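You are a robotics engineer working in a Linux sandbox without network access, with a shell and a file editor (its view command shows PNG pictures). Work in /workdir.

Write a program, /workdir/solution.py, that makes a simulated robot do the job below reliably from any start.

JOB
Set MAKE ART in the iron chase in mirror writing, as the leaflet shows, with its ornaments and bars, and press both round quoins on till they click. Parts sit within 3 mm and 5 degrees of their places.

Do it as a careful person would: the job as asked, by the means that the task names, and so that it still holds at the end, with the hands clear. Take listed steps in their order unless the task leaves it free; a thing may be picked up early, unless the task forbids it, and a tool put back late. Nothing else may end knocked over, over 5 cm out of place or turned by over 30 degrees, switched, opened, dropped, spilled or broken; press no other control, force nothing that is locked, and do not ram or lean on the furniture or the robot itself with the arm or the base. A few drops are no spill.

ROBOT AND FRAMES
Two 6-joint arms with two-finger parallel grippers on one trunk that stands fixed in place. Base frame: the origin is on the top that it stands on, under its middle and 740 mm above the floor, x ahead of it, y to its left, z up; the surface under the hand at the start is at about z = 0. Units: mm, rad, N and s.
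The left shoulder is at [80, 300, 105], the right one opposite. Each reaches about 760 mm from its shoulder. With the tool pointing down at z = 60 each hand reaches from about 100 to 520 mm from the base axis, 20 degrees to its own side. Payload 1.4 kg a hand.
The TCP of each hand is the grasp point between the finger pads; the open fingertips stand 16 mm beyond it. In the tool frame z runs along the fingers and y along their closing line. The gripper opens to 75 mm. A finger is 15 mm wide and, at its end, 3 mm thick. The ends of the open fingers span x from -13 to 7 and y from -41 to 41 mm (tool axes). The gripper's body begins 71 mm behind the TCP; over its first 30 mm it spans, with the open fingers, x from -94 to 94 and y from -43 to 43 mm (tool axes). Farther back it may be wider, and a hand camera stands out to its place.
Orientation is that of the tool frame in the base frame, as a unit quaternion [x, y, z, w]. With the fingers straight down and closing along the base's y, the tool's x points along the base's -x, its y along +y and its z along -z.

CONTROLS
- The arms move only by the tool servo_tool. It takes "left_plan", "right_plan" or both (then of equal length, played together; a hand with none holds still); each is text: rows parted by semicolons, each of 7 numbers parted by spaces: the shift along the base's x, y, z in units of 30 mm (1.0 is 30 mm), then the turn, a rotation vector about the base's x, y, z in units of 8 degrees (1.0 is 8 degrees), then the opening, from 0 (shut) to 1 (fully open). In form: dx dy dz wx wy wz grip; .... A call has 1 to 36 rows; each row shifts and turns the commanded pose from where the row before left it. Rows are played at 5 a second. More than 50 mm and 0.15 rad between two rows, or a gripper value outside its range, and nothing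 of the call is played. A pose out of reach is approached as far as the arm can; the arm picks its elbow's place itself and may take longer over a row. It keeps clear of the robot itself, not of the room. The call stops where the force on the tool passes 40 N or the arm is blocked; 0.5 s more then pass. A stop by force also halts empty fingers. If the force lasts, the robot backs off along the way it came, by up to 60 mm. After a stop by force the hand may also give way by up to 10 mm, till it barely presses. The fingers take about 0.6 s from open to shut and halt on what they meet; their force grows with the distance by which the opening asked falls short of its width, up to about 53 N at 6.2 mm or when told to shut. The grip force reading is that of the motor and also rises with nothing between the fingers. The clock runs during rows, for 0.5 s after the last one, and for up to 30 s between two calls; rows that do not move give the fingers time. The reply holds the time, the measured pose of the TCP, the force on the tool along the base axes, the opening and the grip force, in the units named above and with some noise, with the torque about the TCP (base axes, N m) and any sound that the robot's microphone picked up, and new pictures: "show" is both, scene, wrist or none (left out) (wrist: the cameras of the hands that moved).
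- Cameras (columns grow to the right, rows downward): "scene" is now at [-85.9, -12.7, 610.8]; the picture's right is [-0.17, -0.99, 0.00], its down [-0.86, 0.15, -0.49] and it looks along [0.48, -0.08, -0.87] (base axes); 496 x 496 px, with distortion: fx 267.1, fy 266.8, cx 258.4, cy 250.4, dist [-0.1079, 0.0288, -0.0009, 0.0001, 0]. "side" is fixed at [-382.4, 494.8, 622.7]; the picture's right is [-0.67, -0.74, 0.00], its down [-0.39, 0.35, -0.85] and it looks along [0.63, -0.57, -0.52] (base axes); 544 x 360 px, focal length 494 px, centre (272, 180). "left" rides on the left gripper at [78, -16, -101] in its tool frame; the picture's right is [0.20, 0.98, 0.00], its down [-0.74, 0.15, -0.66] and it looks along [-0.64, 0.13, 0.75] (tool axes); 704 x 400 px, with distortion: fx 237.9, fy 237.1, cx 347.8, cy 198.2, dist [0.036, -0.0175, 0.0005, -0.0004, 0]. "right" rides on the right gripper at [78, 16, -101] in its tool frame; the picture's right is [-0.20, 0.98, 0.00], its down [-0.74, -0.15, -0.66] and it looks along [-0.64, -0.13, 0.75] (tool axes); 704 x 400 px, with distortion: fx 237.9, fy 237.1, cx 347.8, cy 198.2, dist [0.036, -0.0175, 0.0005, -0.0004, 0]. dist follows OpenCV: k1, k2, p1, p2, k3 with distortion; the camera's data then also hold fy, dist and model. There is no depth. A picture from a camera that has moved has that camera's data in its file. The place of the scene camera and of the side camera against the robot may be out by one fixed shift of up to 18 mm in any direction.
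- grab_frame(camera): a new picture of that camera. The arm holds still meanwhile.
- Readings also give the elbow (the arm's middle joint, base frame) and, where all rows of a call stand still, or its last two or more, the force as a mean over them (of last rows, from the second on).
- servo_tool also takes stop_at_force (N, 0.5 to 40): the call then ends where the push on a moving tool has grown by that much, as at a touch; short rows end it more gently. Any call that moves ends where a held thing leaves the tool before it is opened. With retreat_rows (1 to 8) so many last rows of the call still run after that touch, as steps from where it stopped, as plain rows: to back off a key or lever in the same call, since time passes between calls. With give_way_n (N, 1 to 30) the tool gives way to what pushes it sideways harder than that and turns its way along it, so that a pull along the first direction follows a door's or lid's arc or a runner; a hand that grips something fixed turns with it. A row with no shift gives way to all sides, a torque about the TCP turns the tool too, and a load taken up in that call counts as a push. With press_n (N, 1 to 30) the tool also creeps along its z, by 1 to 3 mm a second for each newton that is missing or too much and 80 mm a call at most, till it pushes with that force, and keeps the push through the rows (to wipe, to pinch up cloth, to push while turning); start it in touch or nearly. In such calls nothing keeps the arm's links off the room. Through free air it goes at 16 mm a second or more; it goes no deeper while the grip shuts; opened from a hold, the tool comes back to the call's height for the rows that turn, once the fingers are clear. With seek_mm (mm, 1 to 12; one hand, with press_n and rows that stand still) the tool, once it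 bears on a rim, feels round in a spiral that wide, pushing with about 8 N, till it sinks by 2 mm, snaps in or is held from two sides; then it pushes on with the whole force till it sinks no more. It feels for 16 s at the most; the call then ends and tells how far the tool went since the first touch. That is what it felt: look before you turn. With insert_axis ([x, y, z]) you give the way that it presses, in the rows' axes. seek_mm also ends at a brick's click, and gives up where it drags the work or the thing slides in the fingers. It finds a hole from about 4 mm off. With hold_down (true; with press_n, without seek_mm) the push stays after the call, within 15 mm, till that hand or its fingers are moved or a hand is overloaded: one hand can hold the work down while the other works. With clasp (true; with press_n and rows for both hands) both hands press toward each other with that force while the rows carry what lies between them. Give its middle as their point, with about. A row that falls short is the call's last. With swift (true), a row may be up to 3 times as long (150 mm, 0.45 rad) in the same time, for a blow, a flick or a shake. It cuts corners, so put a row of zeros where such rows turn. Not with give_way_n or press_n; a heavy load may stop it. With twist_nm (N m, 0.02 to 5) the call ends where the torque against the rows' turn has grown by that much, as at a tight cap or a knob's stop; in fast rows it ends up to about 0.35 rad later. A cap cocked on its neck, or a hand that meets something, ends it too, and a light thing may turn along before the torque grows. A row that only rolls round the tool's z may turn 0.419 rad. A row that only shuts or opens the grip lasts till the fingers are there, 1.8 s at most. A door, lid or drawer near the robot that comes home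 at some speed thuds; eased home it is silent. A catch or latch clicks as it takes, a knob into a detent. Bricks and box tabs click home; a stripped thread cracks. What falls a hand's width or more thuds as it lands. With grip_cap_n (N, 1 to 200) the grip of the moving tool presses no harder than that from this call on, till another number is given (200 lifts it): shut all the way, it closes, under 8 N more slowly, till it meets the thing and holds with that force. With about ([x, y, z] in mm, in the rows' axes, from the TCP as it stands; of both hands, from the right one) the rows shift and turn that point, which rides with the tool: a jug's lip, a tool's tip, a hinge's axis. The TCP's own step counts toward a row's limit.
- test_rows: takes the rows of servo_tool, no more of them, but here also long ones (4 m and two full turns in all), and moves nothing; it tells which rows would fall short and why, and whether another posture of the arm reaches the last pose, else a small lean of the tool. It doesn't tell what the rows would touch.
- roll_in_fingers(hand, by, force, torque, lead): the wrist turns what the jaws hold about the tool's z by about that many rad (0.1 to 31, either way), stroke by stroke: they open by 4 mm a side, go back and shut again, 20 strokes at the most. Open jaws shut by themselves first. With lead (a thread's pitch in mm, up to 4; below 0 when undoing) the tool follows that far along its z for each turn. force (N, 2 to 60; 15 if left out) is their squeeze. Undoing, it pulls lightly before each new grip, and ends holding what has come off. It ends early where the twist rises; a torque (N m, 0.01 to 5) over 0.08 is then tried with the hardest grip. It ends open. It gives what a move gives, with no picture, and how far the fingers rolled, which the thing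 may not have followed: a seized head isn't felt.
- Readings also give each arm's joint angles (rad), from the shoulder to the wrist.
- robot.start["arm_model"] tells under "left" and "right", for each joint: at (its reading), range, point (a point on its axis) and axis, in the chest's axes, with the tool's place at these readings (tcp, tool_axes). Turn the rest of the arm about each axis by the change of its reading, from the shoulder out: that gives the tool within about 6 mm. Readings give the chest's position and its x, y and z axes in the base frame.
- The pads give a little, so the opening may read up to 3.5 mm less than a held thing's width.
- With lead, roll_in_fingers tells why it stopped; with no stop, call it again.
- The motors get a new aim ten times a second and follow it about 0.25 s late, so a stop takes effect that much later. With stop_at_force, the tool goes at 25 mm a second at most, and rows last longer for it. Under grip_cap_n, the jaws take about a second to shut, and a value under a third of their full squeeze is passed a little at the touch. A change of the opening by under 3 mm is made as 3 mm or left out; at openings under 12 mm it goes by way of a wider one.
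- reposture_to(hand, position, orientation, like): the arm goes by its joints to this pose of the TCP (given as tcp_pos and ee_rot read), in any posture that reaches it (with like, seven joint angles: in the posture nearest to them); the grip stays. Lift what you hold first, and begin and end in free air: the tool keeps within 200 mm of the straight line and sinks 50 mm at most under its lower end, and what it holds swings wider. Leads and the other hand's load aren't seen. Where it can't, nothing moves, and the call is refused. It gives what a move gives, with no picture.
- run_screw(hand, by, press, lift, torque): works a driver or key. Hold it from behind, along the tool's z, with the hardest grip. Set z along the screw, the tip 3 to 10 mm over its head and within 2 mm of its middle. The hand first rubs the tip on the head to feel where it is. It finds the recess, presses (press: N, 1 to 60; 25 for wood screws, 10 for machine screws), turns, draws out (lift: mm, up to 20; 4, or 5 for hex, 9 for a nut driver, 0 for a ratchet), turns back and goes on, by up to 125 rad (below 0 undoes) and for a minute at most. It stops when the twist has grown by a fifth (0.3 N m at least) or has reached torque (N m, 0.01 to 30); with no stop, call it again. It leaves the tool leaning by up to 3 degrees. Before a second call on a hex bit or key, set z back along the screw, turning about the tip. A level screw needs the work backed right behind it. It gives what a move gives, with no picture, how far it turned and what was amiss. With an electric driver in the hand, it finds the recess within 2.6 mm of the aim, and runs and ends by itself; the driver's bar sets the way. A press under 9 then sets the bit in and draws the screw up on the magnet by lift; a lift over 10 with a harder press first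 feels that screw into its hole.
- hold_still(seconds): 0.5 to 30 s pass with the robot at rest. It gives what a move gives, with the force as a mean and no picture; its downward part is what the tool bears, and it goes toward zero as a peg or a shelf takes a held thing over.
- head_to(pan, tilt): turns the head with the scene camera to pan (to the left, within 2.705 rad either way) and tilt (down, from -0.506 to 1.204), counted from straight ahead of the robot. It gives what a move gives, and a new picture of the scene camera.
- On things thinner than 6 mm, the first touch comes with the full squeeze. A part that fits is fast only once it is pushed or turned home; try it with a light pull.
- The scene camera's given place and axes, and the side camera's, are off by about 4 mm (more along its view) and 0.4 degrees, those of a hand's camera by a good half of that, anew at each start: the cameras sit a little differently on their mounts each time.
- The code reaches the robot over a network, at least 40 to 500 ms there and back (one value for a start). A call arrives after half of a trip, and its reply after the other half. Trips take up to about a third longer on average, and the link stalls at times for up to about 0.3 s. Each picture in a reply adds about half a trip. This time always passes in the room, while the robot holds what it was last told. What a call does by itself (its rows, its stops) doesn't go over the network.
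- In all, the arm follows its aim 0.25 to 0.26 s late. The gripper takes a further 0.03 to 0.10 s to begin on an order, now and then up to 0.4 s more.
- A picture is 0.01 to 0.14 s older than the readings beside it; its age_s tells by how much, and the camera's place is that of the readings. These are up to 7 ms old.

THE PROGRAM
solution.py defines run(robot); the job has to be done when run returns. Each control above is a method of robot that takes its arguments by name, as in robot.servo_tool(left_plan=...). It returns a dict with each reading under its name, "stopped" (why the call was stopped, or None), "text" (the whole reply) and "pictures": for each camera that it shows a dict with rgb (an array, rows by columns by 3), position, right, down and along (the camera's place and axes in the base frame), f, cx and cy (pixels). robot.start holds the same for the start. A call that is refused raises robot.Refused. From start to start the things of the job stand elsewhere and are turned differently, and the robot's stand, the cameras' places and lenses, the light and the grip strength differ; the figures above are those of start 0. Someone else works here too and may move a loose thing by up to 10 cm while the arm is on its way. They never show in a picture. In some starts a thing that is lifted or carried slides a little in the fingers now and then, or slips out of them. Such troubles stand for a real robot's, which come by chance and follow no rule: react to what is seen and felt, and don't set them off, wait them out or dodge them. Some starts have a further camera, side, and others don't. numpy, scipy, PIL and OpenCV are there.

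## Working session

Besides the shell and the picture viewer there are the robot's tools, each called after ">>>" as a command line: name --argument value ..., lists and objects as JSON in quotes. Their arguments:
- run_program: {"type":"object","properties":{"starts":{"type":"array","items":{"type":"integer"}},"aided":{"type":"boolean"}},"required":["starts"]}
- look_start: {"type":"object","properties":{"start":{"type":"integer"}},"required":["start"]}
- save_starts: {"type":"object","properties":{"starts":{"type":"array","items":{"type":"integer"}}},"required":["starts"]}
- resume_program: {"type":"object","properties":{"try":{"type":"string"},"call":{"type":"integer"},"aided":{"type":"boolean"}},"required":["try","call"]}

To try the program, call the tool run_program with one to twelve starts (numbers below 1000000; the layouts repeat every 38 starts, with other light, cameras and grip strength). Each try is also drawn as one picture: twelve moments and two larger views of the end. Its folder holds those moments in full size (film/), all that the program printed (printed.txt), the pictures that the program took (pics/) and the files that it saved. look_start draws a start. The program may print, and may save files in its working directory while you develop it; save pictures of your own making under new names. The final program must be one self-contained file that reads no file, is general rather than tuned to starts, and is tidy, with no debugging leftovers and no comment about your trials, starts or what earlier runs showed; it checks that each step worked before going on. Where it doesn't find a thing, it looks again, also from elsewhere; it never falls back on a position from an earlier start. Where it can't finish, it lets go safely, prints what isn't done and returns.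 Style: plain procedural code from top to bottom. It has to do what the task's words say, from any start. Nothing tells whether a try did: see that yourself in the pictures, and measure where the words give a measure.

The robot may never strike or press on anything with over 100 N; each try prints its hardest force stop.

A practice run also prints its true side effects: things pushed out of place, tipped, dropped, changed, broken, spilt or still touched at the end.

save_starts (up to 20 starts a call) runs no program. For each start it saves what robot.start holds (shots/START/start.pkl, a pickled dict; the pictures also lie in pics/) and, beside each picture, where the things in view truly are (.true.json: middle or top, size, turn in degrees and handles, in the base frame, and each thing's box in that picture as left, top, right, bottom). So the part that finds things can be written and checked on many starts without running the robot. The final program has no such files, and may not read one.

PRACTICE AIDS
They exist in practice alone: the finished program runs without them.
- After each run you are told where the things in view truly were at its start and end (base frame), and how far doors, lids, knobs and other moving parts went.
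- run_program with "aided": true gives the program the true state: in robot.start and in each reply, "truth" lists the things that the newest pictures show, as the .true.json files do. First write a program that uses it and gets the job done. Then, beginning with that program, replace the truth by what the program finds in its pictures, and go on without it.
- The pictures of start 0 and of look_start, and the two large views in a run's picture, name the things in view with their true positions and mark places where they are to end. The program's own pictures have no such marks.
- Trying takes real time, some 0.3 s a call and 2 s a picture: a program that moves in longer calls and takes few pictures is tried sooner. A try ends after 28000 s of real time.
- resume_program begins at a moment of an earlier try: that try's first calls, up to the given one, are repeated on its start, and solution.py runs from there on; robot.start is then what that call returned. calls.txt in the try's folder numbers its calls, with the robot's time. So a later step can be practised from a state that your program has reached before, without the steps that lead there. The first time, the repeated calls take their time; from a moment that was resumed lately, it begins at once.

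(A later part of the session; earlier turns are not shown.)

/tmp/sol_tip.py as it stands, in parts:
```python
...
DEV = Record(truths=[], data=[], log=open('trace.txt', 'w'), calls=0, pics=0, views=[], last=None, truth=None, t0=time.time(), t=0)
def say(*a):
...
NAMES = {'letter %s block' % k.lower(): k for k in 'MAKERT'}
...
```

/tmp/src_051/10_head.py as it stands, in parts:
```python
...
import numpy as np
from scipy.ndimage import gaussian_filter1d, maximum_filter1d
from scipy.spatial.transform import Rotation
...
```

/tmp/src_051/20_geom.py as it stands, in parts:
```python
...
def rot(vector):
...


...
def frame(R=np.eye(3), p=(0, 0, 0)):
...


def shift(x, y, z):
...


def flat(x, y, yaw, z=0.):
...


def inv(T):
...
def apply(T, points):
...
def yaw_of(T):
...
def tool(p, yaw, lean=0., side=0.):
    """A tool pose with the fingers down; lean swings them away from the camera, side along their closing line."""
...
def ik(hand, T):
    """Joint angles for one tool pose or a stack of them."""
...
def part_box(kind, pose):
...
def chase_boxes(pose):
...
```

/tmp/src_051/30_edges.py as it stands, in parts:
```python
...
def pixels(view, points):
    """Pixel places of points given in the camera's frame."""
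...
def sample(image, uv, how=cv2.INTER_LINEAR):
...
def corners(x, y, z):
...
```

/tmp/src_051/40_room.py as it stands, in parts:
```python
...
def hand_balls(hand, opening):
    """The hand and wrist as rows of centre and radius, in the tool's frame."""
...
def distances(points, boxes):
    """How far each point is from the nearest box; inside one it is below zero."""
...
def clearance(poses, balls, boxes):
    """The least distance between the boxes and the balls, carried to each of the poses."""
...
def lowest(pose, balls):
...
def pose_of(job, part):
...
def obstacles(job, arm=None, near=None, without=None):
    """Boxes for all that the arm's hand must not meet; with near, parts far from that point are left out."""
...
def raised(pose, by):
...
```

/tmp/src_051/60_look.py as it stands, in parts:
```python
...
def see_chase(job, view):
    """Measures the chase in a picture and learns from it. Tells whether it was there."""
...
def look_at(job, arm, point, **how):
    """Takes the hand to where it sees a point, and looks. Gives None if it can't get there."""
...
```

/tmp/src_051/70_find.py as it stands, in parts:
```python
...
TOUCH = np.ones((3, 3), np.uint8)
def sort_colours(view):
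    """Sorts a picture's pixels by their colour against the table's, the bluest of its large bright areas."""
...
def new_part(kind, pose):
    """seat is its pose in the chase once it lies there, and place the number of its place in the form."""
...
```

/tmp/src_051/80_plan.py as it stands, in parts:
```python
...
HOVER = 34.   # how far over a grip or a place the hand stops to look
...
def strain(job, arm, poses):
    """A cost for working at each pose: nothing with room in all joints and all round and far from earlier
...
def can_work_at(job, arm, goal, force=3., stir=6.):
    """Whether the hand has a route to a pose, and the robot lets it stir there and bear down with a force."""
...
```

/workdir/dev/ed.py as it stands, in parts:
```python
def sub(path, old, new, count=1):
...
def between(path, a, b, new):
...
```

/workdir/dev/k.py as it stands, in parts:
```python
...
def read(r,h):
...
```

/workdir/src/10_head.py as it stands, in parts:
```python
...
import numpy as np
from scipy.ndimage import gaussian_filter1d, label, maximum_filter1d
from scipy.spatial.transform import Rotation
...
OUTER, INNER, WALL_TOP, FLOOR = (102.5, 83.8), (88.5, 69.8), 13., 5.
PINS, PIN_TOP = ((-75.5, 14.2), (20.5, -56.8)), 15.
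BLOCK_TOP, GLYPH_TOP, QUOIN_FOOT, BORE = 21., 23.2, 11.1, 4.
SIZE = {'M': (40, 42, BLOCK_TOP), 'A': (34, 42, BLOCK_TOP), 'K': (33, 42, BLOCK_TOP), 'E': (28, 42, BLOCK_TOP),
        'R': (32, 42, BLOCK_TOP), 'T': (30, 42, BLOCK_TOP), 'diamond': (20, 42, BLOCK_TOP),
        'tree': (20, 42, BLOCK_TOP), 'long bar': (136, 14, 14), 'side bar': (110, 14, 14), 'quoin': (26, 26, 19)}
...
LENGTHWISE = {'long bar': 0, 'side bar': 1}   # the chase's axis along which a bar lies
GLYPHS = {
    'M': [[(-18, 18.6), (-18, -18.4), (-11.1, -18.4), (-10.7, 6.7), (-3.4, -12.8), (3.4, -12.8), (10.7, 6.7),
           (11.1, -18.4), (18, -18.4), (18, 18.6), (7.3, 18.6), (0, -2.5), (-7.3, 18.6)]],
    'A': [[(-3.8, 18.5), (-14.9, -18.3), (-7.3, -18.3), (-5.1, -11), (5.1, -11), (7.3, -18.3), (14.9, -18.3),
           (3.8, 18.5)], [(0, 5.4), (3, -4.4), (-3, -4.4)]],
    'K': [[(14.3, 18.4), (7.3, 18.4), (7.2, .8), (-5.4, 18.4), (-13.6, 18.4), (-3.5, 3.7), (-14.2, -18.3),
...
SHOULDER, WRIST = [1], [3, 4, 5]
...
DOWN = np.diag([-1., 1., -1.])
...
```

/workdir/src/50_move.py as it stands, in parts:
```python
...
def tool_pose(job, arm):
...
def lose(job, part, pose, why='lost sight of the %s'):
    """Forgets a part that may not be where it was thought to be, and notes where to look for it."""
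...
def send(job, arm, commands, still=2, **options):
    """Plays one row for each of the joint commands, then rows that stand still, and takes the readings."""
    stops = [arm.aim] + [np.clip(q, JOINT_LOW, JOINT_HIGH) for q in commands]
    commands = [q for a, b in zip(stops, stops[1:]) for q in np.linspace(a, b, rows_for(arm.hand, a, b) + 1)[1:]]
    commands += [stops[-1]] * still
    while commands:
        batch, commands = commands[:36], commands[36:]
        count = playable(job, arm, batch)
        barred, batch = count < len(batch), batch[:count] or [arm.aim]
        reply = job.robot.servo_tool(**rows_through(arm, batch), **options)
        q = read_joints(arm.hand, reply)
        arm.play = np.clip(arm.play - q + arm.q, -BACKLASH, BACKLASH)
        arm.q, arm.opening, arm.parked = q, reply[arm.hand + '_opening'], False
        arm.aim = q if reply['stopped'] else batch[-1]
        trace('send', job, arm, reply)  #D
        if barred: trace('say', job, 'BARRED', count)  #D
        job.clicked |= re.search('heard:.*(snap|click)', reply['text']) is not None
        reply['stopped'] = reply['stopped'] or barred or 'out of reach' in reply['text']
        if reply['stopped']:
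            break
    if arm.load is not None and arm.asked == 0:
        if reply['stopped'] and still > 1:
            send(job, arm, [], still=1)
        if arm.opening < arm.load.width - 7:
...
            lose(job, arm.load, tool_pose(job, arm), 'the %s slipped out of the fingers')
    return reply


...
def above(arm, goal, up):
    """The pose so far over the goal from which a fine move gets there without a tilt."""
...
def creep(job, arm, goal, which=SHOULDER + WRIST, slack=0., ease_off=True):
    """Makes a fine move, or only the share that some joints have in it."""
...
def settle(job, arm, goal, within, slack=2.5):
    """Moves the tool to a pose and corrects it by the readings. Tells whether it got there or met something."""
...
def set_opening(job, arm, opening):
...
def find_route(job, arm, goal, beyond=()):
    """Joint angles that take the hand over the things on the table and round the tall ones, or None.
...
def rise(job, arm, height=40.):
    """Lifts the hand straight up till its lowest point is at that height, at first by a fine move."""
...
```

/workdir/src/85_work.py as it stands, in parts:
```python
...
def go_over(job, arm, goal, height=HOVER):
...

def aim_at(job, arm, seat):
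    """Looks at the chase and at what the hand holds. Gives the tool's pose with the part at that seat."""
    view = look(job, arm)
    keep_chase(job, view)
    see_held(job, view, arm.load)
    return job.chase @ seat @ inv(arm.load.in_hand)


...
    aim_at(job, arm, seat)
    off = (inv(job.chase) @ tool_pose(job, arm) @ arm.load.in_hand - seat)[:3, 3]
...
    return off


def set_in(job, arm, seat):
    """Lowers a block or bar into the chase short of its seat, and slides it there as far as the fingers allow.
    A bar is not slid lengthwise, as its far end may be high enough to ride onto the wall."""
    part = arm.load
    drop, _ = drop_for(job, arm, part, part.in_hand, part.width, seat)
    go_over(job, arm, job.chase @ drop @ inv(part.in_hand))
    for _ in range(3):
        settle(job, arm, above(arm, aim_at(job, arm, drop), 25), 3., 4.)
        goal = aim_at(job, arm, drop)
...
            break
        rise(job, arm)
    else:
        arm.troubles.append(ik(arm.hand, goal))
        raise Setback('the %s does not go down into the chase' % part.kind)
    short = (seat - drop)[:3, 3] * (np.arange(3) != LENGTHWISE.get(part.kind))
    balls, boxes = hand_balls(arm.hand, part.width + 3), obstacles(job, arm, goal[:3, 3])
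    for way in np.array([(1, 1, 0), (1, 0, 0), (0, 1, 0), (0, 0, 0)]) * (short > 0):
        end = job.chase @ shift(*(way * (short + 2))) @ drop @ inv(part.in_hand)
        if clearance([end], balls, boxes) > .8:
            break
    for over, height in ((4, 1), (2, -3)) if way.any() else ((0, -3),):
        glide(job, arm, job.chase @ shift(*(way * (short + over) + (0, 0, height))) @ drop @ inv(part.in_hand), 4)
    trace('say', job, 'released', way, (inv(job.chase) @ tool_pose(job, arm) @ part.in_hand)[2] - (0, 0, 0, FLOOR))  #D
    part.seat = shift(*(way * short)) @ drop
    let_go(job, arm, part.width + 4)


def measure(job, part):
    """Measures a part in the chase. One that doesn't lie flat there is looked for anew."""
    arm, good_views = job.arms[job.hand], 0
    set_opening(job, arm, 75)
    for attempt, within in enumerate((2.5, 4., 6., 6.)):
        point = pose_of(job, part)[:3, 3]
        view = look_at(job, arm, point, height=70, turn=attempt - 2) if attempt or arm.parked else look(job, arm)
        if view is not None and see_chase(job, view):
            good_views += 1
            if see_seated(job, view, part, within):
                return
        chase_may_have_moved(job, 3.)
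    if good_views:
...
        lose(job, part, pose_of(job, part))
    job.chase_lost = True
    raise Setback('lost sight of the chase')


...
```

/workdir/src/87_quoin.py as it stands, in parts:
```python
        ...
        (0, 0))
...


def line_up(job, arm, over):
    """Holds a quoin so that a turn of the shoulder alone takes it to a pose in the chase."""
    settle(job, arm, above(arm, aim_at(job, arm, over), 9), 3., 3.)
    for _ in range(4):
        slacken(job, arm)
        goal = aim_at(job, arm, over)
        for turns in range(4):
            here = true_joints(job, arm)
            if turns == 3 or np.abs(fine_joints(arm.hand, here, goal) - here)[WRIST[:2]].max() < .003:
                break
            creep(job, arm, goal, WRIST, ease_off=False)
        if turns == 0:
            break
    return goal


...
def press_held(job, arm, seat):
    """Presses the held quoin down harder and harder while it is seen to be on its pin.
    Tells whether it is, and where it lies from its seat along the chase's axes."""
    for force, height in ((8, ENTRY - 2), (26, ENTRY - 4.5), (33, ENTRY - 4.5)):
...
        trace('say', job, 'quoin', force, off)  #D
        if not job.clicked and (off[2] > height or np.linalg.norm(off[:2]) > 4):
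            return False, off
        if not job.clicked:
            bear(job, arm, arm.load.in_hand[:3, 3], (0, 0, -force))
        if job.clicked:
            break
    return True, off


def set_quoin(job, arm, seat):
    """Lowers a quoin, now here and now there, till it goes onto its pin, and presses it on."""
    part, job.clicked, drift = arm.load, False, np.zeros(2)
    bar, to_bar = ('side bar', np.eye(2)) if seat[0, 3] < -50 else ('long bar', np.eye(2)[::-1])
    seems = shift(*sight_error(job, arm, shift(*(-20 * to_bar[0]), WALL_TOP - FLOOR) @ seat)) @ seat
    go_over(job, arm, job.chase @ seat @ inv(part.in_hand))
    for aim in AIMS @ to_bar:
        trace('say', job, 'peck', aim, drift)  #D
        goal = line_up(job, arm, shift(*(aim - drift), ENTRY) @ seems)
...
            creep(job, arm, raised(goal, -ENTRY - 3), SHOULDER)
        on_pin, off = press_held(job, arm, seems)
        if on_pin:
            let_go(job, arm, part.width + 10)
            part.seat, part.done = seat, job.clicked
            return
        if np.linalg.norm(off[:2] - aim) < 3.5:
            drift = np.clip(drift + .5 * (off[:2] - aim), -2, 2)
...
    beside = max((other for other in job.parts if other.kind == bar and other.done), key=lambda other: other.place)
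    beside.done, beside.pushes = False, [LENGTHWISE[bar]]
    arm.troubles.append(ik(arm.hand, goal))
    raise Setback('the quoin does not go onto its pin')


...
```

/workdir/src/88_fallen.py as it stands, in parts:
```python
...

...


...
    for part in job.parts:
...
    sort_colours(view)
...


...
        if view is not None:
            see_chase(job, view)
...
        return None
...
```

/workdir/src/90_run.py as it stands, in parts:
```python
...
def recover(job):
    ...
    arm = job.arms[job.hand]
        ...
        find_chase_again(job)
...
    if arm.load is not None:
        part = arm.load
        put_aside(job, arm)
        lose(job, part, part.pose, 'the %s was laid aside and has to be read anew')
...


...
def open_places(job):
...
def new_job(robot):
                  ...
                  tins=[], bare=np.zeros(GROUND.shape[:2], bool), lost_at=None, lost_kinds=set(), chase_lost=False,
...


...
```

View /workdir/v/a.png

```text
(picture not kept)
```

```bash
cd /workdir && cp -r src /tmp/src_051 && cat > /tmp/e3.py <<'EOF'
exec(open('/workdir/dev/ed.py').read())
Q='/workdir/src/87_quoin.py'
between(Q,"ENTRY =","def line_up","ENTRY = PIN_TOP - FLOOR   # how high over its seat a quoin meets the pin\n\n\n")
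sub(Q,"aim_at(job, arm, over), 11), 3., 3.)","aim_at(job, arm, over), 9), 3., 3.)")
sub(Q,"((8, ENTRY), (26, ENTRY - 2.5), (33, ENTRY - 2.5))","((8, ENTRY - 2), (26, ENTRY - 4.5), (33, ENTRY - 4.5))")
sub(Q,"""        aim_at(job, arm, seat)
        off = (inv(job.chase) @ tool_pose(job, arm) @ arm.load.in_hand - seat)[:3, 3]
""","""        off = held_off(job, arm, seat)
""")
sub(Q,"""        creep(job, arm, raised(goal, -ENTRY - 3), SHOULDER)
""","""        creep(job, arm, raised(goal, -3), SHOULDER)
        if held_off(job, arm, seems)[2] < ENTRY + 2:   # else it rests on the bar, which a harder push would roll over
            creep(job, arm, raised(goal, -ENTRY - 3), SHOULDER)
""")
sub(Q,"creep(job, arm, raised(goal, 11), SHOULDER)","creep(job, arm, raised(goal, 10), SHOULDER)")
W='/workdir/src/85_work.py'
sub(W,'''def set_in(job, arm, seat):''','''def held_off(job, arm, seat):
    """Looks how far the held part is from a seat, along the chase's axes."""
    aim_at(job, arm, seat)
    off = (inv(job.chase) @ tool_pose(job, arm) @ arm.load.in_hand - seat)[:3, 3]
    trace('say', job, 'held off', arm.load.kind, off)  #D
    return off


def set_in(job, arm, seat):''')
sub(W,"""        if settle(job, arm, above(arm, goal, 25), 1., 5.) and settle(job, arm, above(arm, goal, 1), 2., 2.):
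            break
""","""        down = settle(job, arm, above(arm, goal, 25), 1., 5.) and settle(job, arm, above(arm, goal, 1), 2., 2.)
        if down and (part.kind in GLYPHS or held_off(job, arm, drop)[2] < 6):   # a bar can swivel onto a pin
            break
""")
sub(W,"""    if good_views:
        lose(""","""    if good_views:
        job.fallen = part.kind
        lose(""")
sub('/workdir/src/50_move.py',"""        if arm.opening < arm.load.width - 7:
""","""        if arm.opening < arm.load.width - 7:
            job.fallen = arm.load.kind
""")
R='/workdir/src/90_run.py'
sub(R,"""    if arm.load is not None:
        part = arm.load
        put_aside""","""    if job.fallen is not None:
        kind, job.fallen = job.fallen, None
        fish_out(job, arm, kind, job.lost_at)
    if arm.load is not None:
        part = arm.load
        put_aside""")
sub(R,"                  clicked=False)","                  fallen=None, clicked=False)")
sub('/workdir/src/10_head.py',"import gaussian_filter1d, maximum_filter1d","import gaussian_filter1d, label, maximum_filter1d")
open('/workdir/src/88_fallen.py','w').write('''# ---------------------------------------------------------------- a part that has fallen onto something

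def colour_of(kind):
    return 'block' if kind in GLYPHS else kind


def stray_colour(job, view, kind):
    """For each pixel, the share of the picture round it that has a kind's colour where no known part would."""
    telling, glyphs = view.free.copy(), np.zeros_like(view.free)
    for part in job.parts:
        pose, (x, y, z) = inv(view.pose) @ pose_of(job, part), np.array(SIZE[part.kind]) * (.5, .5, 1) + 3
        hull = apply(pose, corners(x, y, z) + corners(x, y, -3))
        if colour_of(part.kind) == colour_of(kind) and hull[:, 2].min() > 20:
            cv2.fillConvexPoly(telling, cv2.convexHull(np.int32(pixels(view, hull) + .5)), 0)
            if part.done and part.kind in GLYPHS:
                shapes = [apply(pose, [(*p, GLYPH_TOP) for p in shape]) for shape in GLYPHS[part.kind]]
                cv2.fillPoly(glyphs, [np.int32(pixels(view, shape) + .5) for shape in shapes], 1)
    telling |= cv2.erode(glyphs, TOUCH, iterations=2) & view.free
    sort_colours(view)
    shown, tested = [cv2.GaussianBlur(np.float32(mask), (0, 0), 3 if kind in LENGTHWISE else 6)
                     for mask in (view.colours[colour_of(kind)] * telling, telling)]
    return (shown + .006) / (tested + .02)


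def find_fallen(job, arm, kind, near):
    """Looks from several sides for a part that lies on or against something near a point.
    Gives its middle and the turn of its length, or None."""
    steps = np.arange(-135, 136, 3.)
    grid = np.stack(np.meshgrid(steps + near[0], steps + near[1], np.arange(6, 52, 3.), indexing='ij'), -1)
    shares, views = [], []
    for turn in (-1.3, 0, 1.3):
        view = look_at(job, arm, near * (1, 1, 0), height=110, turn=turn, ahead=.5)
        if view is not None:
            see_chase(job, view)
            uv = pixels(view, apply(inv(view.pose), grid)).reshape(len(steps), -1, 2)
            shares.append(sample(stray_colour(job, view, kind), uv).reshape(grid.shape[:3]))
            views.append((view, job.chase))  #D
    trace('fallen', job, kind, near, views)  #D
    if len(shares) < 2:
        return None
    room = distances(grid, chase_boxes(job.chase)[:4] + [part_box(part.kind, pose_of(job, part)) for part in job.parts])
    excess = (np.mean(shares, 0) - .5) * (room > 2) * (distances(grid, job.furniture) > 20)
    blobs, count = label(excess > 0)
    blobs = [blob for blob in (blobs == k for k in range(1, count + 1)) if 40 < blob.sum() and room[blob].min() < 8]
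    if not blobs:
        return None
    blob = max(blobs, key=lambda blob: excess[blob].sum())
    points, weights = grid[blob], excess[blob] ** 2
    axes = np.linalg.eigh(np.cov(points[:, :2].T, aweights=weights))[1]
    trace('say', job, 'FALLEN', kind, np.average(points, 0, weights), blob.sum(), excess[blob].max(), room[blob].min())  #D
    return np.average(points, 0, weights), np.arctan2(*axes[::-1, 1])


def rough_grip(job, arm, kind, middle, turn):
    """An opening and a pose in which the fingers can close on a middle, as low as other things let them; or None."""
    opening, count = (40, 2) if kind in LENGTHWISE else (75 if kind in GLYPHS else 55, 12)
    balls = np.vstack([hand_balls(arm.hand, width) for width in np.linspace(10, opening, 6)])
    boxes, ways = obstacles(job, arm, middle), []
    for yaw, lean in product(turn + np.arange(count) * 2 * np.pi / count, (0, .25, .5, -.25)):
        pose = tool(middle, yaw, lean) @ shift(1.5, 0, -8)
        for up in range(-4, 13, 2):
            if lowest(raised(pose, up), balls) > 7 and clearance([raised(pose, up)], balls, boxes) > 2.5:
                ways.append((up / 2 + (lean / .3) ** 2 + strain(job, arm, [raised(pose, up)])[0], raised(pose, up)))
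                break
    for cost, goal in sorted(ways, key=lambda way: way[0])[:8]:
        if cost < np.inf and can_work_at(job, arm, goal, 1):
            return opening, goal
    return None


def fish_out(job, arm, kind, near):
    """Takes hold of a part that has fallen near a point, if it lies on or against something.
    How it lies there can't be measured, so the fingers open wide and close on its middle."""
    for _ in range(3):
        set_opening(job, arm, 75)
        found = find_fallen(job, arm, kind, near)
        grip = found and rough_grip(job, arm, kind, *found)
        if grip is None:
            return
        (near, _), (opening, goal) = found, grip
        trace('say', job, 'ROUGH', goal[:3, 3], np.degrees(yaw_of(goal @ frame(DOWN))))  #D
        set_opening(job, arm, opening)
        go_over(job, arm, goal, 45)
        if settle(job, arm, above(arm, goal, 25), 2., 4.) and settle(job, arm, goal, 2.5):
            set_opening(job, arm, 0)
            if arm.opening > 8:
                part = new_part(kind, flat(*near[:2], yaw_of(goal @ frame(DOWN)), near[2] - .7 * SIZE[kind][2]))
                part.in_hand, part.width, part.held = inv(goal) @ part.pose, arm.opening + 1.5, True
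                arm.load, job.parts = part, job.parts + [part]
                return rise(job, arm, 55)
        arm.troubles.append(ik(arm.hand, goal))
        rise(job, arm, 60)


''')
EOF
python3 /tmp/e3.py && cat > dev/x10.py <<'EOF'
# practice scenario: the hand lets parts go over the form, to exercise the recovery
DEV.rng = None; DEV.drops = None
_trace = trace
def trace(what, job, *a):
    if what == 'fallen':
        pickle.dump((a[0], a[1], a[2], {k: v for k, v in vars(job).items() if k != 'robot'}, DEV.truth), open('fallen_%04d.pkl' % DEV.calls, 'wb'))
        say('TRUE', [(t['centre'], t['yaw'], t['tilt'], t['foot_top_z']) for t in DEV.truth or [] if NAMES.get(t['name']) == a[0] and np.linalg.norm(np.subtract(t['centre'][:2], a[1][:2])) < 130])
    else: _trace(what, job, *a)
def dropping(step):
    def wrapped(job, arm, seat):
        if DEV.rng is None:
            DEV.rng = np.random.default_rng(int(abs(job.chase[0, 3] * 1000)))
            DEV.drops = {int(DEV.rng.choice(c)) for c in ([1, 2, 3, 5, 6], [7, 8, 9], [4, 10, 11], [12, 13])}
        number = open_places(job)[0]
        if number in DEV.drops:
            DEV.drops.remove(number); part = arm.load
            for _ in range(30):
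                spot = apply(job.chase, (DEV.rng.uniform(-100, 100), DEV.rng.uniform(-82, 82), 0))
                goal = job.chase @ seat @ inv(part.in_hand)
                goal = shift(*(spot - (job.chase @ seat)[:3, 3])[:2], 0) @ goal
                goal = frame(rot([0, 0, DEV.rng.uniform(-.6, .6)]) @ goal[:3, :3], goal[:3, 3])
                if strain(job, arm, [goal])[0] < 3 and distances(spot + (0, 0, 10), chase_boxes(job.chase)[:4] + [part_box(p.kind, pose_of(job, p)) for p in job.parts if p.done]) < 8 and find_route(job, arm, raised(goal, HOVER)): break
            go_over(job, arm, goal)
            say('DROP', part.kind, number, apply(inv(job.chase), spot))
            arm.load = None; set_opening(job, arm, part.width + 14); arm.load = part
            job.fallen = part.kind
            lose(job, part, shift(*DEV.rng.uniform(-35, 35, 2), 0) @ tool_pose(job, arm), 'the %s was let go')
        return step(job, arm, seat)
    return wrapped
set_in, set_quoin = dropping(set_in), dropping(set_quoin)
EOF
./build.sh dev/main.py dev/x10.py && awk 'length>120' src/*.py | grep -v '#D$'; cat dev/fake.py | head -70
```

```text
exec(open('dev/c1.py').read())
LOG=[]
def trace(what, job, *a):
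    if what=='say' and a[0] in ('SETBACK','CANNOT work at','BARRED'): LOG.append(' '.join(str(x) for x in a)[:70])
    if what=='say' and a[0]=='PLAN': LOG.append('%s:%s%.0f%s'%(a[1][:4],a[2][0],a[6],'' if a[7] is None else '>'))
    if what=='travel' and a[1]<0: LOG.append('(route %s %.2f)'%(a[0].hand[0],a[1]))
class Fake:
    class Refused(Exception): pass
    def __init__(s,st,leaf):
        s.start=st;s.q={h:read_joints(h,st) for h in HANDS};s.cmd=dict(s.q);s.open={h:75. for h in HANDS};s.leaf=leaf;s.least=(999,);s.calls=0;s.tests=0
    def rows(s,k):
        h=[h for h in HANDS if h+'_plan' in k][0];T=fk(h,s.cmd[h]);out=[]
        for r in k[h+'_plan'].split(';'):
            r=np.array(r.split(),float);T=frame(rot(np.radians(r[3:6]*8))@T[:3,:3],T[:3,3]+30*r[:3]);out.append((ik(h,T),T,r[6]*75))
        assert len(out)<=36
        return h,out
    def bad(s,h,T): return foot_room(h,T[None])[0]<-3 or clearance([T],hand_balls(h,0)[-30:],robot_boxes()[:9])<0
    def test_rows(s,**k):
        h,out=s.rows(k);s.tests+=1
        for n,(q,T,o) in enumerate(out):
            if s.bad(h,T): return {'text':'would fall short: row %d'%(n+1)}
        return {'text':'ok'}
    def servo_tool(s,**k):
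        h,out=s.rows(k);s.calls+=1;arm=s.job.arms[h];text=''
        for q,T,o in out:
            s.cmd[h]=q;back,forth=friction(arm,q);s.q[h]=np.clip(s.q[h],q-forth,q-back)
            s.open[h]=o if o>0 or s.width is None else s.width-1.5
            if s.pressing: continue
            P,pts,_=chain(h,s.q[h]);fore=np.linspace(pts[2],pts[3],6)
            c=min(clearance([P],hand_balls(h,s.open[h]),s.leaf),distances(fore,s.leaf).min()-30,distances(pts[4:5]+50*_[4],s.leaf).min()-55)
            s.least=min(s.least,(round(c,1),s.calls,h))
        T=fk(h,s.q[h])
        return {h+'_ee_rot':Rotation.from_matrix(T[:3,:3]).as_quat(),h+'_tcp_pos':T[:3,3],h+'_opening':s.open[h],'stopped':None,'text':'heard: click' if s.pressing else ''}
def sim(s,chase_shift=(0,0)):
    global look,see_chase,see_loose,see_seated,see_held,note_parts,bear,pick,let_go,search_table
    st=pickle.load(open(f'shots/{s}/start.pkl','rb'));LOG.clear()
    job=Record(robot=None,arms={h:new_arm(h,st) for h in HANDS},belief=np.zeros(21),doubt=np.diag(FIRST_DOUBT**2),parts=[],hand='left',bare=np.zeros(GROUND.shape[:2],bool),chase=np.eye(4),lost_at=None,chase_lost=False,clicked=False,lost_kinds=set())
    v=scene_view(job,st);assert find_leaflet(job,[v]);note_ground(job,v)
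    leaf=[box(inv(job.furniture[0][0]),(-212,0,-5),(212,312,0)),job.furniture[1]]
    R=job.robot=Fake(st,leaf);R.job=job;R.width=None;R.pressing=False
    look=lambda job,arm:0
    see_chase=see_loose=see_seated=see_held=lambda *a:True
    note_parts=search_table=lambda *a:None
    def bear(job,arm,point,force):
        R.pressing=True;send(job,arm,[],still=1);R.pressing=False
    def pick(job,part,plan):
        R.width=plan.grip.width;PICK(job,part,plan)
    def let_go(job,arm,o):
        R.width=None;LET(job,arm,o)
    try:
        for arm in job.arms.values(): park(job,arm);LOG.append('rest %.1f'%arm.rest)
        LOG.append('least %s'%(R.least,))
        if MODE=='park': return
        job.chase=[true_pose(t) for t in A[s] if 'chase' in t['name']][0]
        for hand in HANDS: LOG.append('cal %d'%len(calibrate(job,hand)))
        job.parts=[new_part(NAMES[t['name']],true_pose(t)) for t in A[s] if t['name'] in NAMES]
        for p in job.parts:
            if not any(look_pose(job,a,p.pose[:3,3]) is not None for a in job.arms.values()): LOG.append('NOLOOK '+p.kind)
        job.bare=cv2.morphologyEx(job.bare.astype(np.uint8),cv2.MORPH_CLOSE,np.ones((15,15),np.uint8))>0
        set_form(job);stand_back(job)
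    except GiveUp as e: LOG.append('GIVEUP %s'%e)
    LOG.append('least %s calls %d tests %d'%(R.least,R.calls,R.tests))
    return job
PICK,LET,PLANP=pick,let_go,plan_push
def plan_push(job,part,axis,gap):
    r=PLANP(job,part,axis,gap)
    if r is None: LOG.append('NOPUSH(%d,%.0f)'%(axis,gap))
    elif r[2]<5: LOG.append('(back %.1f ax%d)'%(r[2],axis))
    return r
MODE=sys.argv[1]
```

```bash
cd /workdir && ls && cat build.sh && wc -l src/* && cat dev/x10.py && cat dev/main.py
```

```text
__pycache__
allt.pkl
build.sh
dev
fing.pkl
leaflets.pkl
parts.pkl
parts2.pkl
pics
rect.py
runs
shots
solution.py
src
start0
stats.py
t.sh
v
views.pkl
views2.pkl
#!/bin/bash
# usage: build.sh dev/main.py  (dev build)  |  build.sh final
cd /workdir
if [ "$1" = final ]; then cat src/*.py | grep -v '#D$' > solution.py; else cat src/*.py dev/hooks.py "$@" > solution.py; fi
python3 -m py_compile solution.py
    79 src/10_head.py
   124 src/20_geom.py
   238 src/30_edges.py
   145 src/40_room.py
   315 src/50_move.py
   247 src/60_look.py
   333 src/70_find.py
   245 src/80_plan.py
   216 src/85_work.py
   114 src/87_quoin.py
    94 src/88_fallen.py
   179 src/90_run.py
  2329 total
# practice scenario: the hand lets parts go over the form, to exercise the recovery
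DEV.rng = None; DEV.drops = None
_trace = trace
def trace(what, job, *a):
    if what == 'fallen':
        pickle.dump((a[0], a[1], a[2], {k: v for k, v in vars(job).items() if k != 'robot'}, DEV.truth), open('fallen_%04d.pkl' % DEV.calls, 'wb'))
        say('TRUE', [(t['centre'], t['yaw'], t['tilt'], t['foot_top_z']) for t in DEV.truth or [] if NAMES.get(t['name']) == a[0] and np.linalg.norm(np.subtract(t['centre'][:2], a[1][:2])) < 130])
    else: _trace(what, job, *a)
def dropping(step):
    def wrapped(job, arm, seat):
        if DEV.rng is None:
            DEV.rng = np.random.default_rng(int(abs(job.chase[0, 3] * 1000)))
            DEV.drops = {int(DEV.rng.choice(c)) for c in ([1, 2, 3, 5, 6], [7, 8, 9], [4, 10, 11], [12, 13])}
        number = open_places(job)[0]
        if number in DEV.drops:
            DEV.drops.remove(number); part = arm.load
            for _ in range(30):
                spot = apply(job.chase, (DEV.rng.uniform(-100, 100), DEV.rng.uniform(-82, 82), 0))
                goal = job.chase @ seat @ inv(part.in_hand)
                goal = shift(*(spot - (job.chase @ seat)[:3, 3])[:2], 0) @ goal
                goal = frame(rot([0, 0, DEV.rng.uniform(-.6, .6)]) @ goal[:3, :3], goal[:3, 3])
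                if strain(job, arm, [goal])[0] < 3 and distances(spot + (0, 0, 10), chase_boxes(job.chase)[:4] + [part_box(p.kind, pose_of(job, p)) for p in job.parts if p.done]) < 8 and find_route(job, arm, raised(goal, HOVER)): break
            go_over(job, arm, goal)
            say('DROP', part.kind, number, apply(inv(job.chase), spot))
            arm.load = None; set_opening(job, arm, part.width + 14); arm.load = part
            job.fallen = part.kind
            lose(job, part, shift(*DEV.rng.uniform(-35, 35, 2), 0) @ tool_pose(job, arm), 'the %s was let go')
        return step(job, arm, seat)
    return wrapped
set_in, set_quoin = dropping(set_in), dropping(set_quoin)
RESUME = None
def resumed(job):
    return load_job(job.robot, RESUME) if RESUME else job
```

```bash
cd /workdir && cat src/88_fallen.py src/90_run.py
```

```text
# ---------------------------------------------------------------- a part that has fallen onto something

def colour_of(kind):
    return 'block' if kind in GLYPHS else kind


def stray_colour(job, view, kind):
    """For each pixel, the share of the picture round it that has a kind's colour where no known part would."""
    telling, glyphs = view.free.copy(), np.zeros_like(view.free)
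    for part in job.parts:
        pose, (x, y, z) = inv(view.pose) @ pose_of(job, part), np.array(SIZE[part.kind]) * (.5, .5, 1) + 3
        hull = apply(pose, corners(x, y, z) + corners(x, y, -3))
        if colour_of(part.kind) == colour_of(kind) and hull[:, 2].min() > 20:
            cv2.fillConvexPoly(telling, cv2.convexHull(np.int32(pixels(view, hull) + .5)), 0)
            if part.done and part.kind in GLYPHS:
                shapes = [apply(pose, [(*p, GLYPH_TOP) for p in shape]) for shape in GLYPHS[part.kind]]
                cv2.fillPoly(glyphs, [np.int32(pixels(view, shape) + .5) for shape in shapes], 1)
    telling |= cv2.erode(glyphs, TOUCH, iterations=2) & view.free
    sort_colours(view)
    shown, tested = [cv2.GaussianBlur(np.float32(mask), (0, 0), 3 if kind in LENGTHWISE else 6)
                     for mask in (view.colours[colour_of(kind)] * telling, telling)]
    return (shown + .006) / (tested + .02)


def find_fallen(job, arm, kind, near):
    """Looks from several sides for a part that lies on or against something near a point.
    Gives its middle and the turn of its length, or None."""
    steps = np.arange(-135, 136, 3.)
    grid = np.stack(np.meshgrid(steps + near[0], steps + near[1], np.arange(6, 52, 3.), indexing='ij'), -1)
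    shares, views = [], []
    for turn in (-1.3, 0, 1.3):
        view = look_at(job, arm, near * (1, 1, 0), height=110, turn=turn, ahead=.5)
        if view is not None:
            see_chase(job, view)
            uv = pixels(view, apply(inv(view.pose), grid)).reshape(len(steps), -1, 2)
            shares.append(sample(stray_colour(job, view, kind), uv).reshape(grid.shape[:3]))
            views.append((view, job.chase))  #D
    trace('fallen', job, kind, near, views)  #D
    if len(shares) < 2:
        return None
    room = distances(grid, chase_boxes(job.chase)[:4] + [part_box(part.kind, pose_of(job, part)) for part in job.parts])
    excess = (np.mean(shares, 0) - .5) * (room > 2) * (distances(grid, job.furniture) > 20)
    blobs, count = label(excess > 0)
    blobs = [blob for blob in (blobs == k for k in range(1, count + 1)) if 40 < blob.sum() and room[blob].min() < 8]
    if not blobs:
        return None
    blob = max(blobs, key=lambda blob: excess[blob].sum())
    points, weights = grid[blob], excess[blob] ** 2
    axes = np.linalg.eigh(np.cov(points[:, :2].T, aweights=weights))[1]
    trace('say', job, 'FALLEN', kind, np.average(points, 0, weights), blob.sum(), excess[blob].max(), room[blob].min())  #D
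    return np.average(points, 0, weights), np.arctan2(*axes[::-1, 1])


def rough_grip(job, arm, kind, middle, turn):
    """An opening and a pose in which the fingers can close on a middle, as low as other things let them; or None."""
    opening, count = (40, 2) if kind in LENGTHWISE else (75 if kind in GLYPHS else 55, 12)
    balls = np.vstack([hand_balls(arm.hand, width) for width in np.linspace(10, opening, 6)])
    boxes, ways = obstacles(job, arm, middle), []
    for yaw, lean in product(turn + np.arange(count) * 2 * np.pi / count, (0, .25, .5, -.25)):
        pose = tool(middle, yaw, lean) @ shift(1.5, 0, -8)
        for up in range(-4, 13, 2):
            if lowest(raised(pose, up), balls) > 7 and clearance([raised(pose, up)], balls, boxes) > 2.5:
                ways.append((up / 2 + (lean / .3) ** 2 + strain(job, arm, [raised(pose, up)])[0], raised(pose, up)))
                break
    for cost, goal in sorted(ways, key=lambda way: way[0])[:8]:
        if cost < np.inf and can_work_at(job, arm, goal, 1):
            return opening, goal
    return None


def fish_out(job, arm, kind, near):
    """Takes hold of a part that has fallen near a point, if it lies on or against something.
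    How it lies there can't be measured, so the fingers open wide and close on its middle."""
    for _ in range(3):
        set_opening(job, arm, 75)
        found = find_fallen(job, arm, kind, near)
        grip = found and rough_grip(job, arm, kind, *found)
        if grip is None:
            return
        (near, _), (opening, goal) = found, grip
        trace('say', job, 'ROUGH', goal[:3, 3], np.degrees(yaw_of(goal @ frame(DOWN))))  #D
        set_opening(job, arm, opening)
        go_over(job, arm, goal, 45)
        if settle(job, arm, above(arm, goal, 25), 2., 4.) and settle(job, arm, goal, 2.5):
            set_opening(job, arm, 0)
            if arm.opening > 8:
                part = new_part(kind, flat(*near[:2], yaw_of(goal @ frame(DOWN)), near[2] - .7 * SIZE[kind][2]))
                part.in_hand, part.width, part.held = inv(goal) @ part.pose, arm.opening + 1.5, True
                arm.load, job.parts = part, job.parts + [part]
                return rise(job, arm, 55)
        arm.troubles.append(ik(arm.hand, goal))
        rise(job, arm, 60)


# ---------------------------------------------------------------- the job

def get_bearings(job):
    """Folds the arms in, finds the leaflet and the chase, and learns the arms' errors."""
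    if job.furniture: return  #D
    if not find_leaflet(job, [scene_view(job, job.robot.start)]):
        for arm in job.arms.values():
            glide(job, arm, folded(arm, arm.q[0]), 20)
        survey(job, find_leaflet)
    for arm in job.arms.values():
        park(job, arm)
        find_mount(job, arm)
    views = survey(job, lambda job, views: find_chase(job, views) and find_leaflet(job, views))
    sights = [(view, job.chase) for view in views]
    for hand in sorted(HANDS, key=lambda hand: -np.linalg.norm(BASE[hand] - job.chase[:3, 3])):
        sights += calibrate(job, hand)
    signs = [pin_signs(view, chase) for view, chase in sights]
    trace('say', job, 'pins', np.array(signs), 'belief', job.belief[:12] * 1e3, job.belief[12:])  #D
    if sum(signs) < 0:
        job.belief[CHASE] += (0, 0, np.pi)
        job.chase = job.chase @ flat(0, 0, np.pi)
    for view in views:
        view.pose = camera_pose(view, job.belief)
    find_leaflet(job, views)


def choose(job, number):
    """The part for a place, with the cheapest plan for it that the robot allows."""
    kind = PLACES[number][0]
    for stir in [6.] * 10 + [3.] * 10 + [1.] * 10:
        plans = [(part, plan_for(job, part, seat_of(number))) for part in loose_parts(job, kind)]
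        if not any(plan for _, plan in plans):
            break
        part, plan = min(((part, plan) for part, plan in plans if plan), key=lambda pair: pair[1].cost)
        arm, end = use(job, plan.arm.hand), job.chase @ plan.seat if plan.spot is None else plan.spot
        force = 33 if kind == 'quoin' and plan.spot is None else 3
        rise(job, arm)
        if can_work_at(job, arm, part.pose @ plan.grip.pose, 1, stir) and \
                can_work_at(job, arm, end @ plan.grip.pose, force, stir):
            return part, plan
    if not loose_parts(job, kind):
        raise GiveUp('no %s is to be seen' % kind)
    for part in job.parts:   # one that was left short of its place may be in the way
        part.done = part.done and np.abs(offset_of(part)[0]).max() < 1.5
    lose(job, loose_parts(job, kind)[0], loose_parts(job, kind)[0].pose, 'found no way to take the %s')


def fetch(job, number):
    """Takes a part to the place with that number, or on the table to where a second grip can."""
    kind = PLACES[number][0]
    for turn in (0, .9, -.9):
        if not loose_parts(job, kind):
            search_table(job, turn)
    part, plan = choose(job, number)
    trace('say', job, 'PLAN', kind, plan.arm.hand, plan.grip.cost, plan.grip.width, plan.opening, plan.cost, None if plan.spot is None else plan.spot[:2, 3])  #D
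    pick(job, part, plan)
    if plan.spot is not None:
        lay_down(job, plan.arm, plan.spot)
    else:
        (set_quoin if kind == 'quoin' else set_in)(job, plan.arm, plan.seat)
        part.place = number


def recover(job):
    """Frees the hand and looks where the trouble was."""
    arm = job.arms[job.hand]
    rise(job, arm)
    if job.chase_lost:
        find_chase_again(job)
    if job.fallen is not None:
        kind, job.fallen = job.fallen, None
        fish_out(job, arm, kind, job.lost_at)
    if arm.load is not None:
        part = arm.load
        put_aside(job, arm)
        lose(job, part, part.pose, 'the %s was laid aside and has to be read anew')
    set_opening(job, arm, 75)
    if job.lost_at is not None:
        view, job.lost_at = look_at(job, arm, job.lost_at), None
        if view is not None:
            note_parts(job, view)


def check_form(job):
    """Looks at the locked form from several sides. A part that is off its place counts as not done."""
    arm, seated = job.arms[job.hand], [part for part in job.parts if part.done and part.kind != 'quoin']
    offsets = {part.place: [] for part in seated}
    set_opening(job, arm, 75)
    for x, y, turn in ((-20, 20, -.8), (20, 20, .8), (-40, 0, .8), (40, 0, -.8)):
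        view = look_at(job, arm, apply(job.chase, (x, y, 0)), height=95, turn=turn, ahead=.5)
        chase_may_have_moved(job, 3.)
        if view is not None and see_chase(job, view):
            for part in seated:
                there = see_seated(job, view, part, 1.5)
                if there is not None:
                    offsets[part.place].append(np.hstack(offset_of(part)) if there else np.full(3, np.inf))
                part.seat = seat_of(part.place)
    for part in seated:
        if len(offsets[part.place]) > 1:
            x, y, skew = np.percentile(np.abs(offsets[part.place]), 50, axis=0, method='lower')
            trace('say', job, 'check', part.kind, len(offsets[part.place]), np.array([x, y, np.degrees(skew)]))  #D
            part.done = np.hypot(x, y) < 2.7 and skew < .08


def open_places(job):
    filled = [part.place for part in job.parts if part.done]
    return [number for number in range(len(PLACES)) if number not in filled]


def next_step(job):
    """Works on the first open place in the leaflet's order."""
    number = open_places(job)[0]
    trace('state', job, number, PLACES[number][0])  #D
    part = next((part for part in job.parts if part.place == number), None)
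    if part is None:
        fetch(job, number)
    elif part.kind == 'quoin':
        press_quoin(job, part)
    else:
        tighten(job, part)


def set_form(job):
    """Fills the places and checks the form; after a setback it looks anew and goes on."""
    setbacks, shaken = 0, False
    for _ in range(10 * len(PLACES)):
        try:
            (recover if shaken else next_step)(job)
            shaken = False
            if not open_places(job):
                check_form(job)
                setbacks += 8
        except (Setback, job.robot.Refused) as trouble:
            print('Trying again:', trouble)
            trace('say', job, 'SETBACK', trouble)  #D
            setbacks, shaken = setbacks + 1, True
        if not open_places(job):
            return
        if setbacks > 24:
            break
    raise GiveUp('too many setbacks')


def stand_back(job):
    """Lays down what is still held, and takes the hands away."""
    for arm in sorted(job.arms.values(), key=lambda arm: arm.hand != job.hand):
        for step in (put_aside, park) if arm.load is not None else (park,):
            try:
                step(job, arm)
            except (Setback, GiveUp, job.robot.Refused) as trouble:
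                print('While clearing the hands:', trouble)
                if arm.load is not None:
                    glide(job, arm, raised(tool_pose(job, arm), -lowest(tool_pose(job, arm), balls_of(arm))))
                    let_go(job, arm, arm.load.width + 10)


def new_job(robot):
    return Record(robot=robot, arms={hand: new_arm(hand, robot.start) for hand in HANDS}, hand='left',
                  belief=np.zeros(21), doubt=np.diag(FIRST_DOUBT ** 2), chase=np.eye(4), parts=[], furniture=[],
                  tins=[], bare=np.zeros(GROUND.shape[:2], bool), lost_at=None, lost_kinds=set(), chase_lost=False,
                  fallen=None, clicked=False)


def run(robot):
    robot = Spy(robot)  #D
    job = new_job(robot)
    job = resumed(job)  #D
    try:
        get_bearings(job)
        set_form(job)
    except (GiveUp, robot.Refused) as trouble:
        print('Stopped:', trouble)
    trace('state', job, 'end')  #D
    stand_back(job)
    for number in open_places(job):
        print('Not done: the %s of place %d' % (PLACES[number][0], number + 1))
    if not open_places(job):
        print('The form is set and both quoins have clicked.')
    trace('end', job)  #D
```

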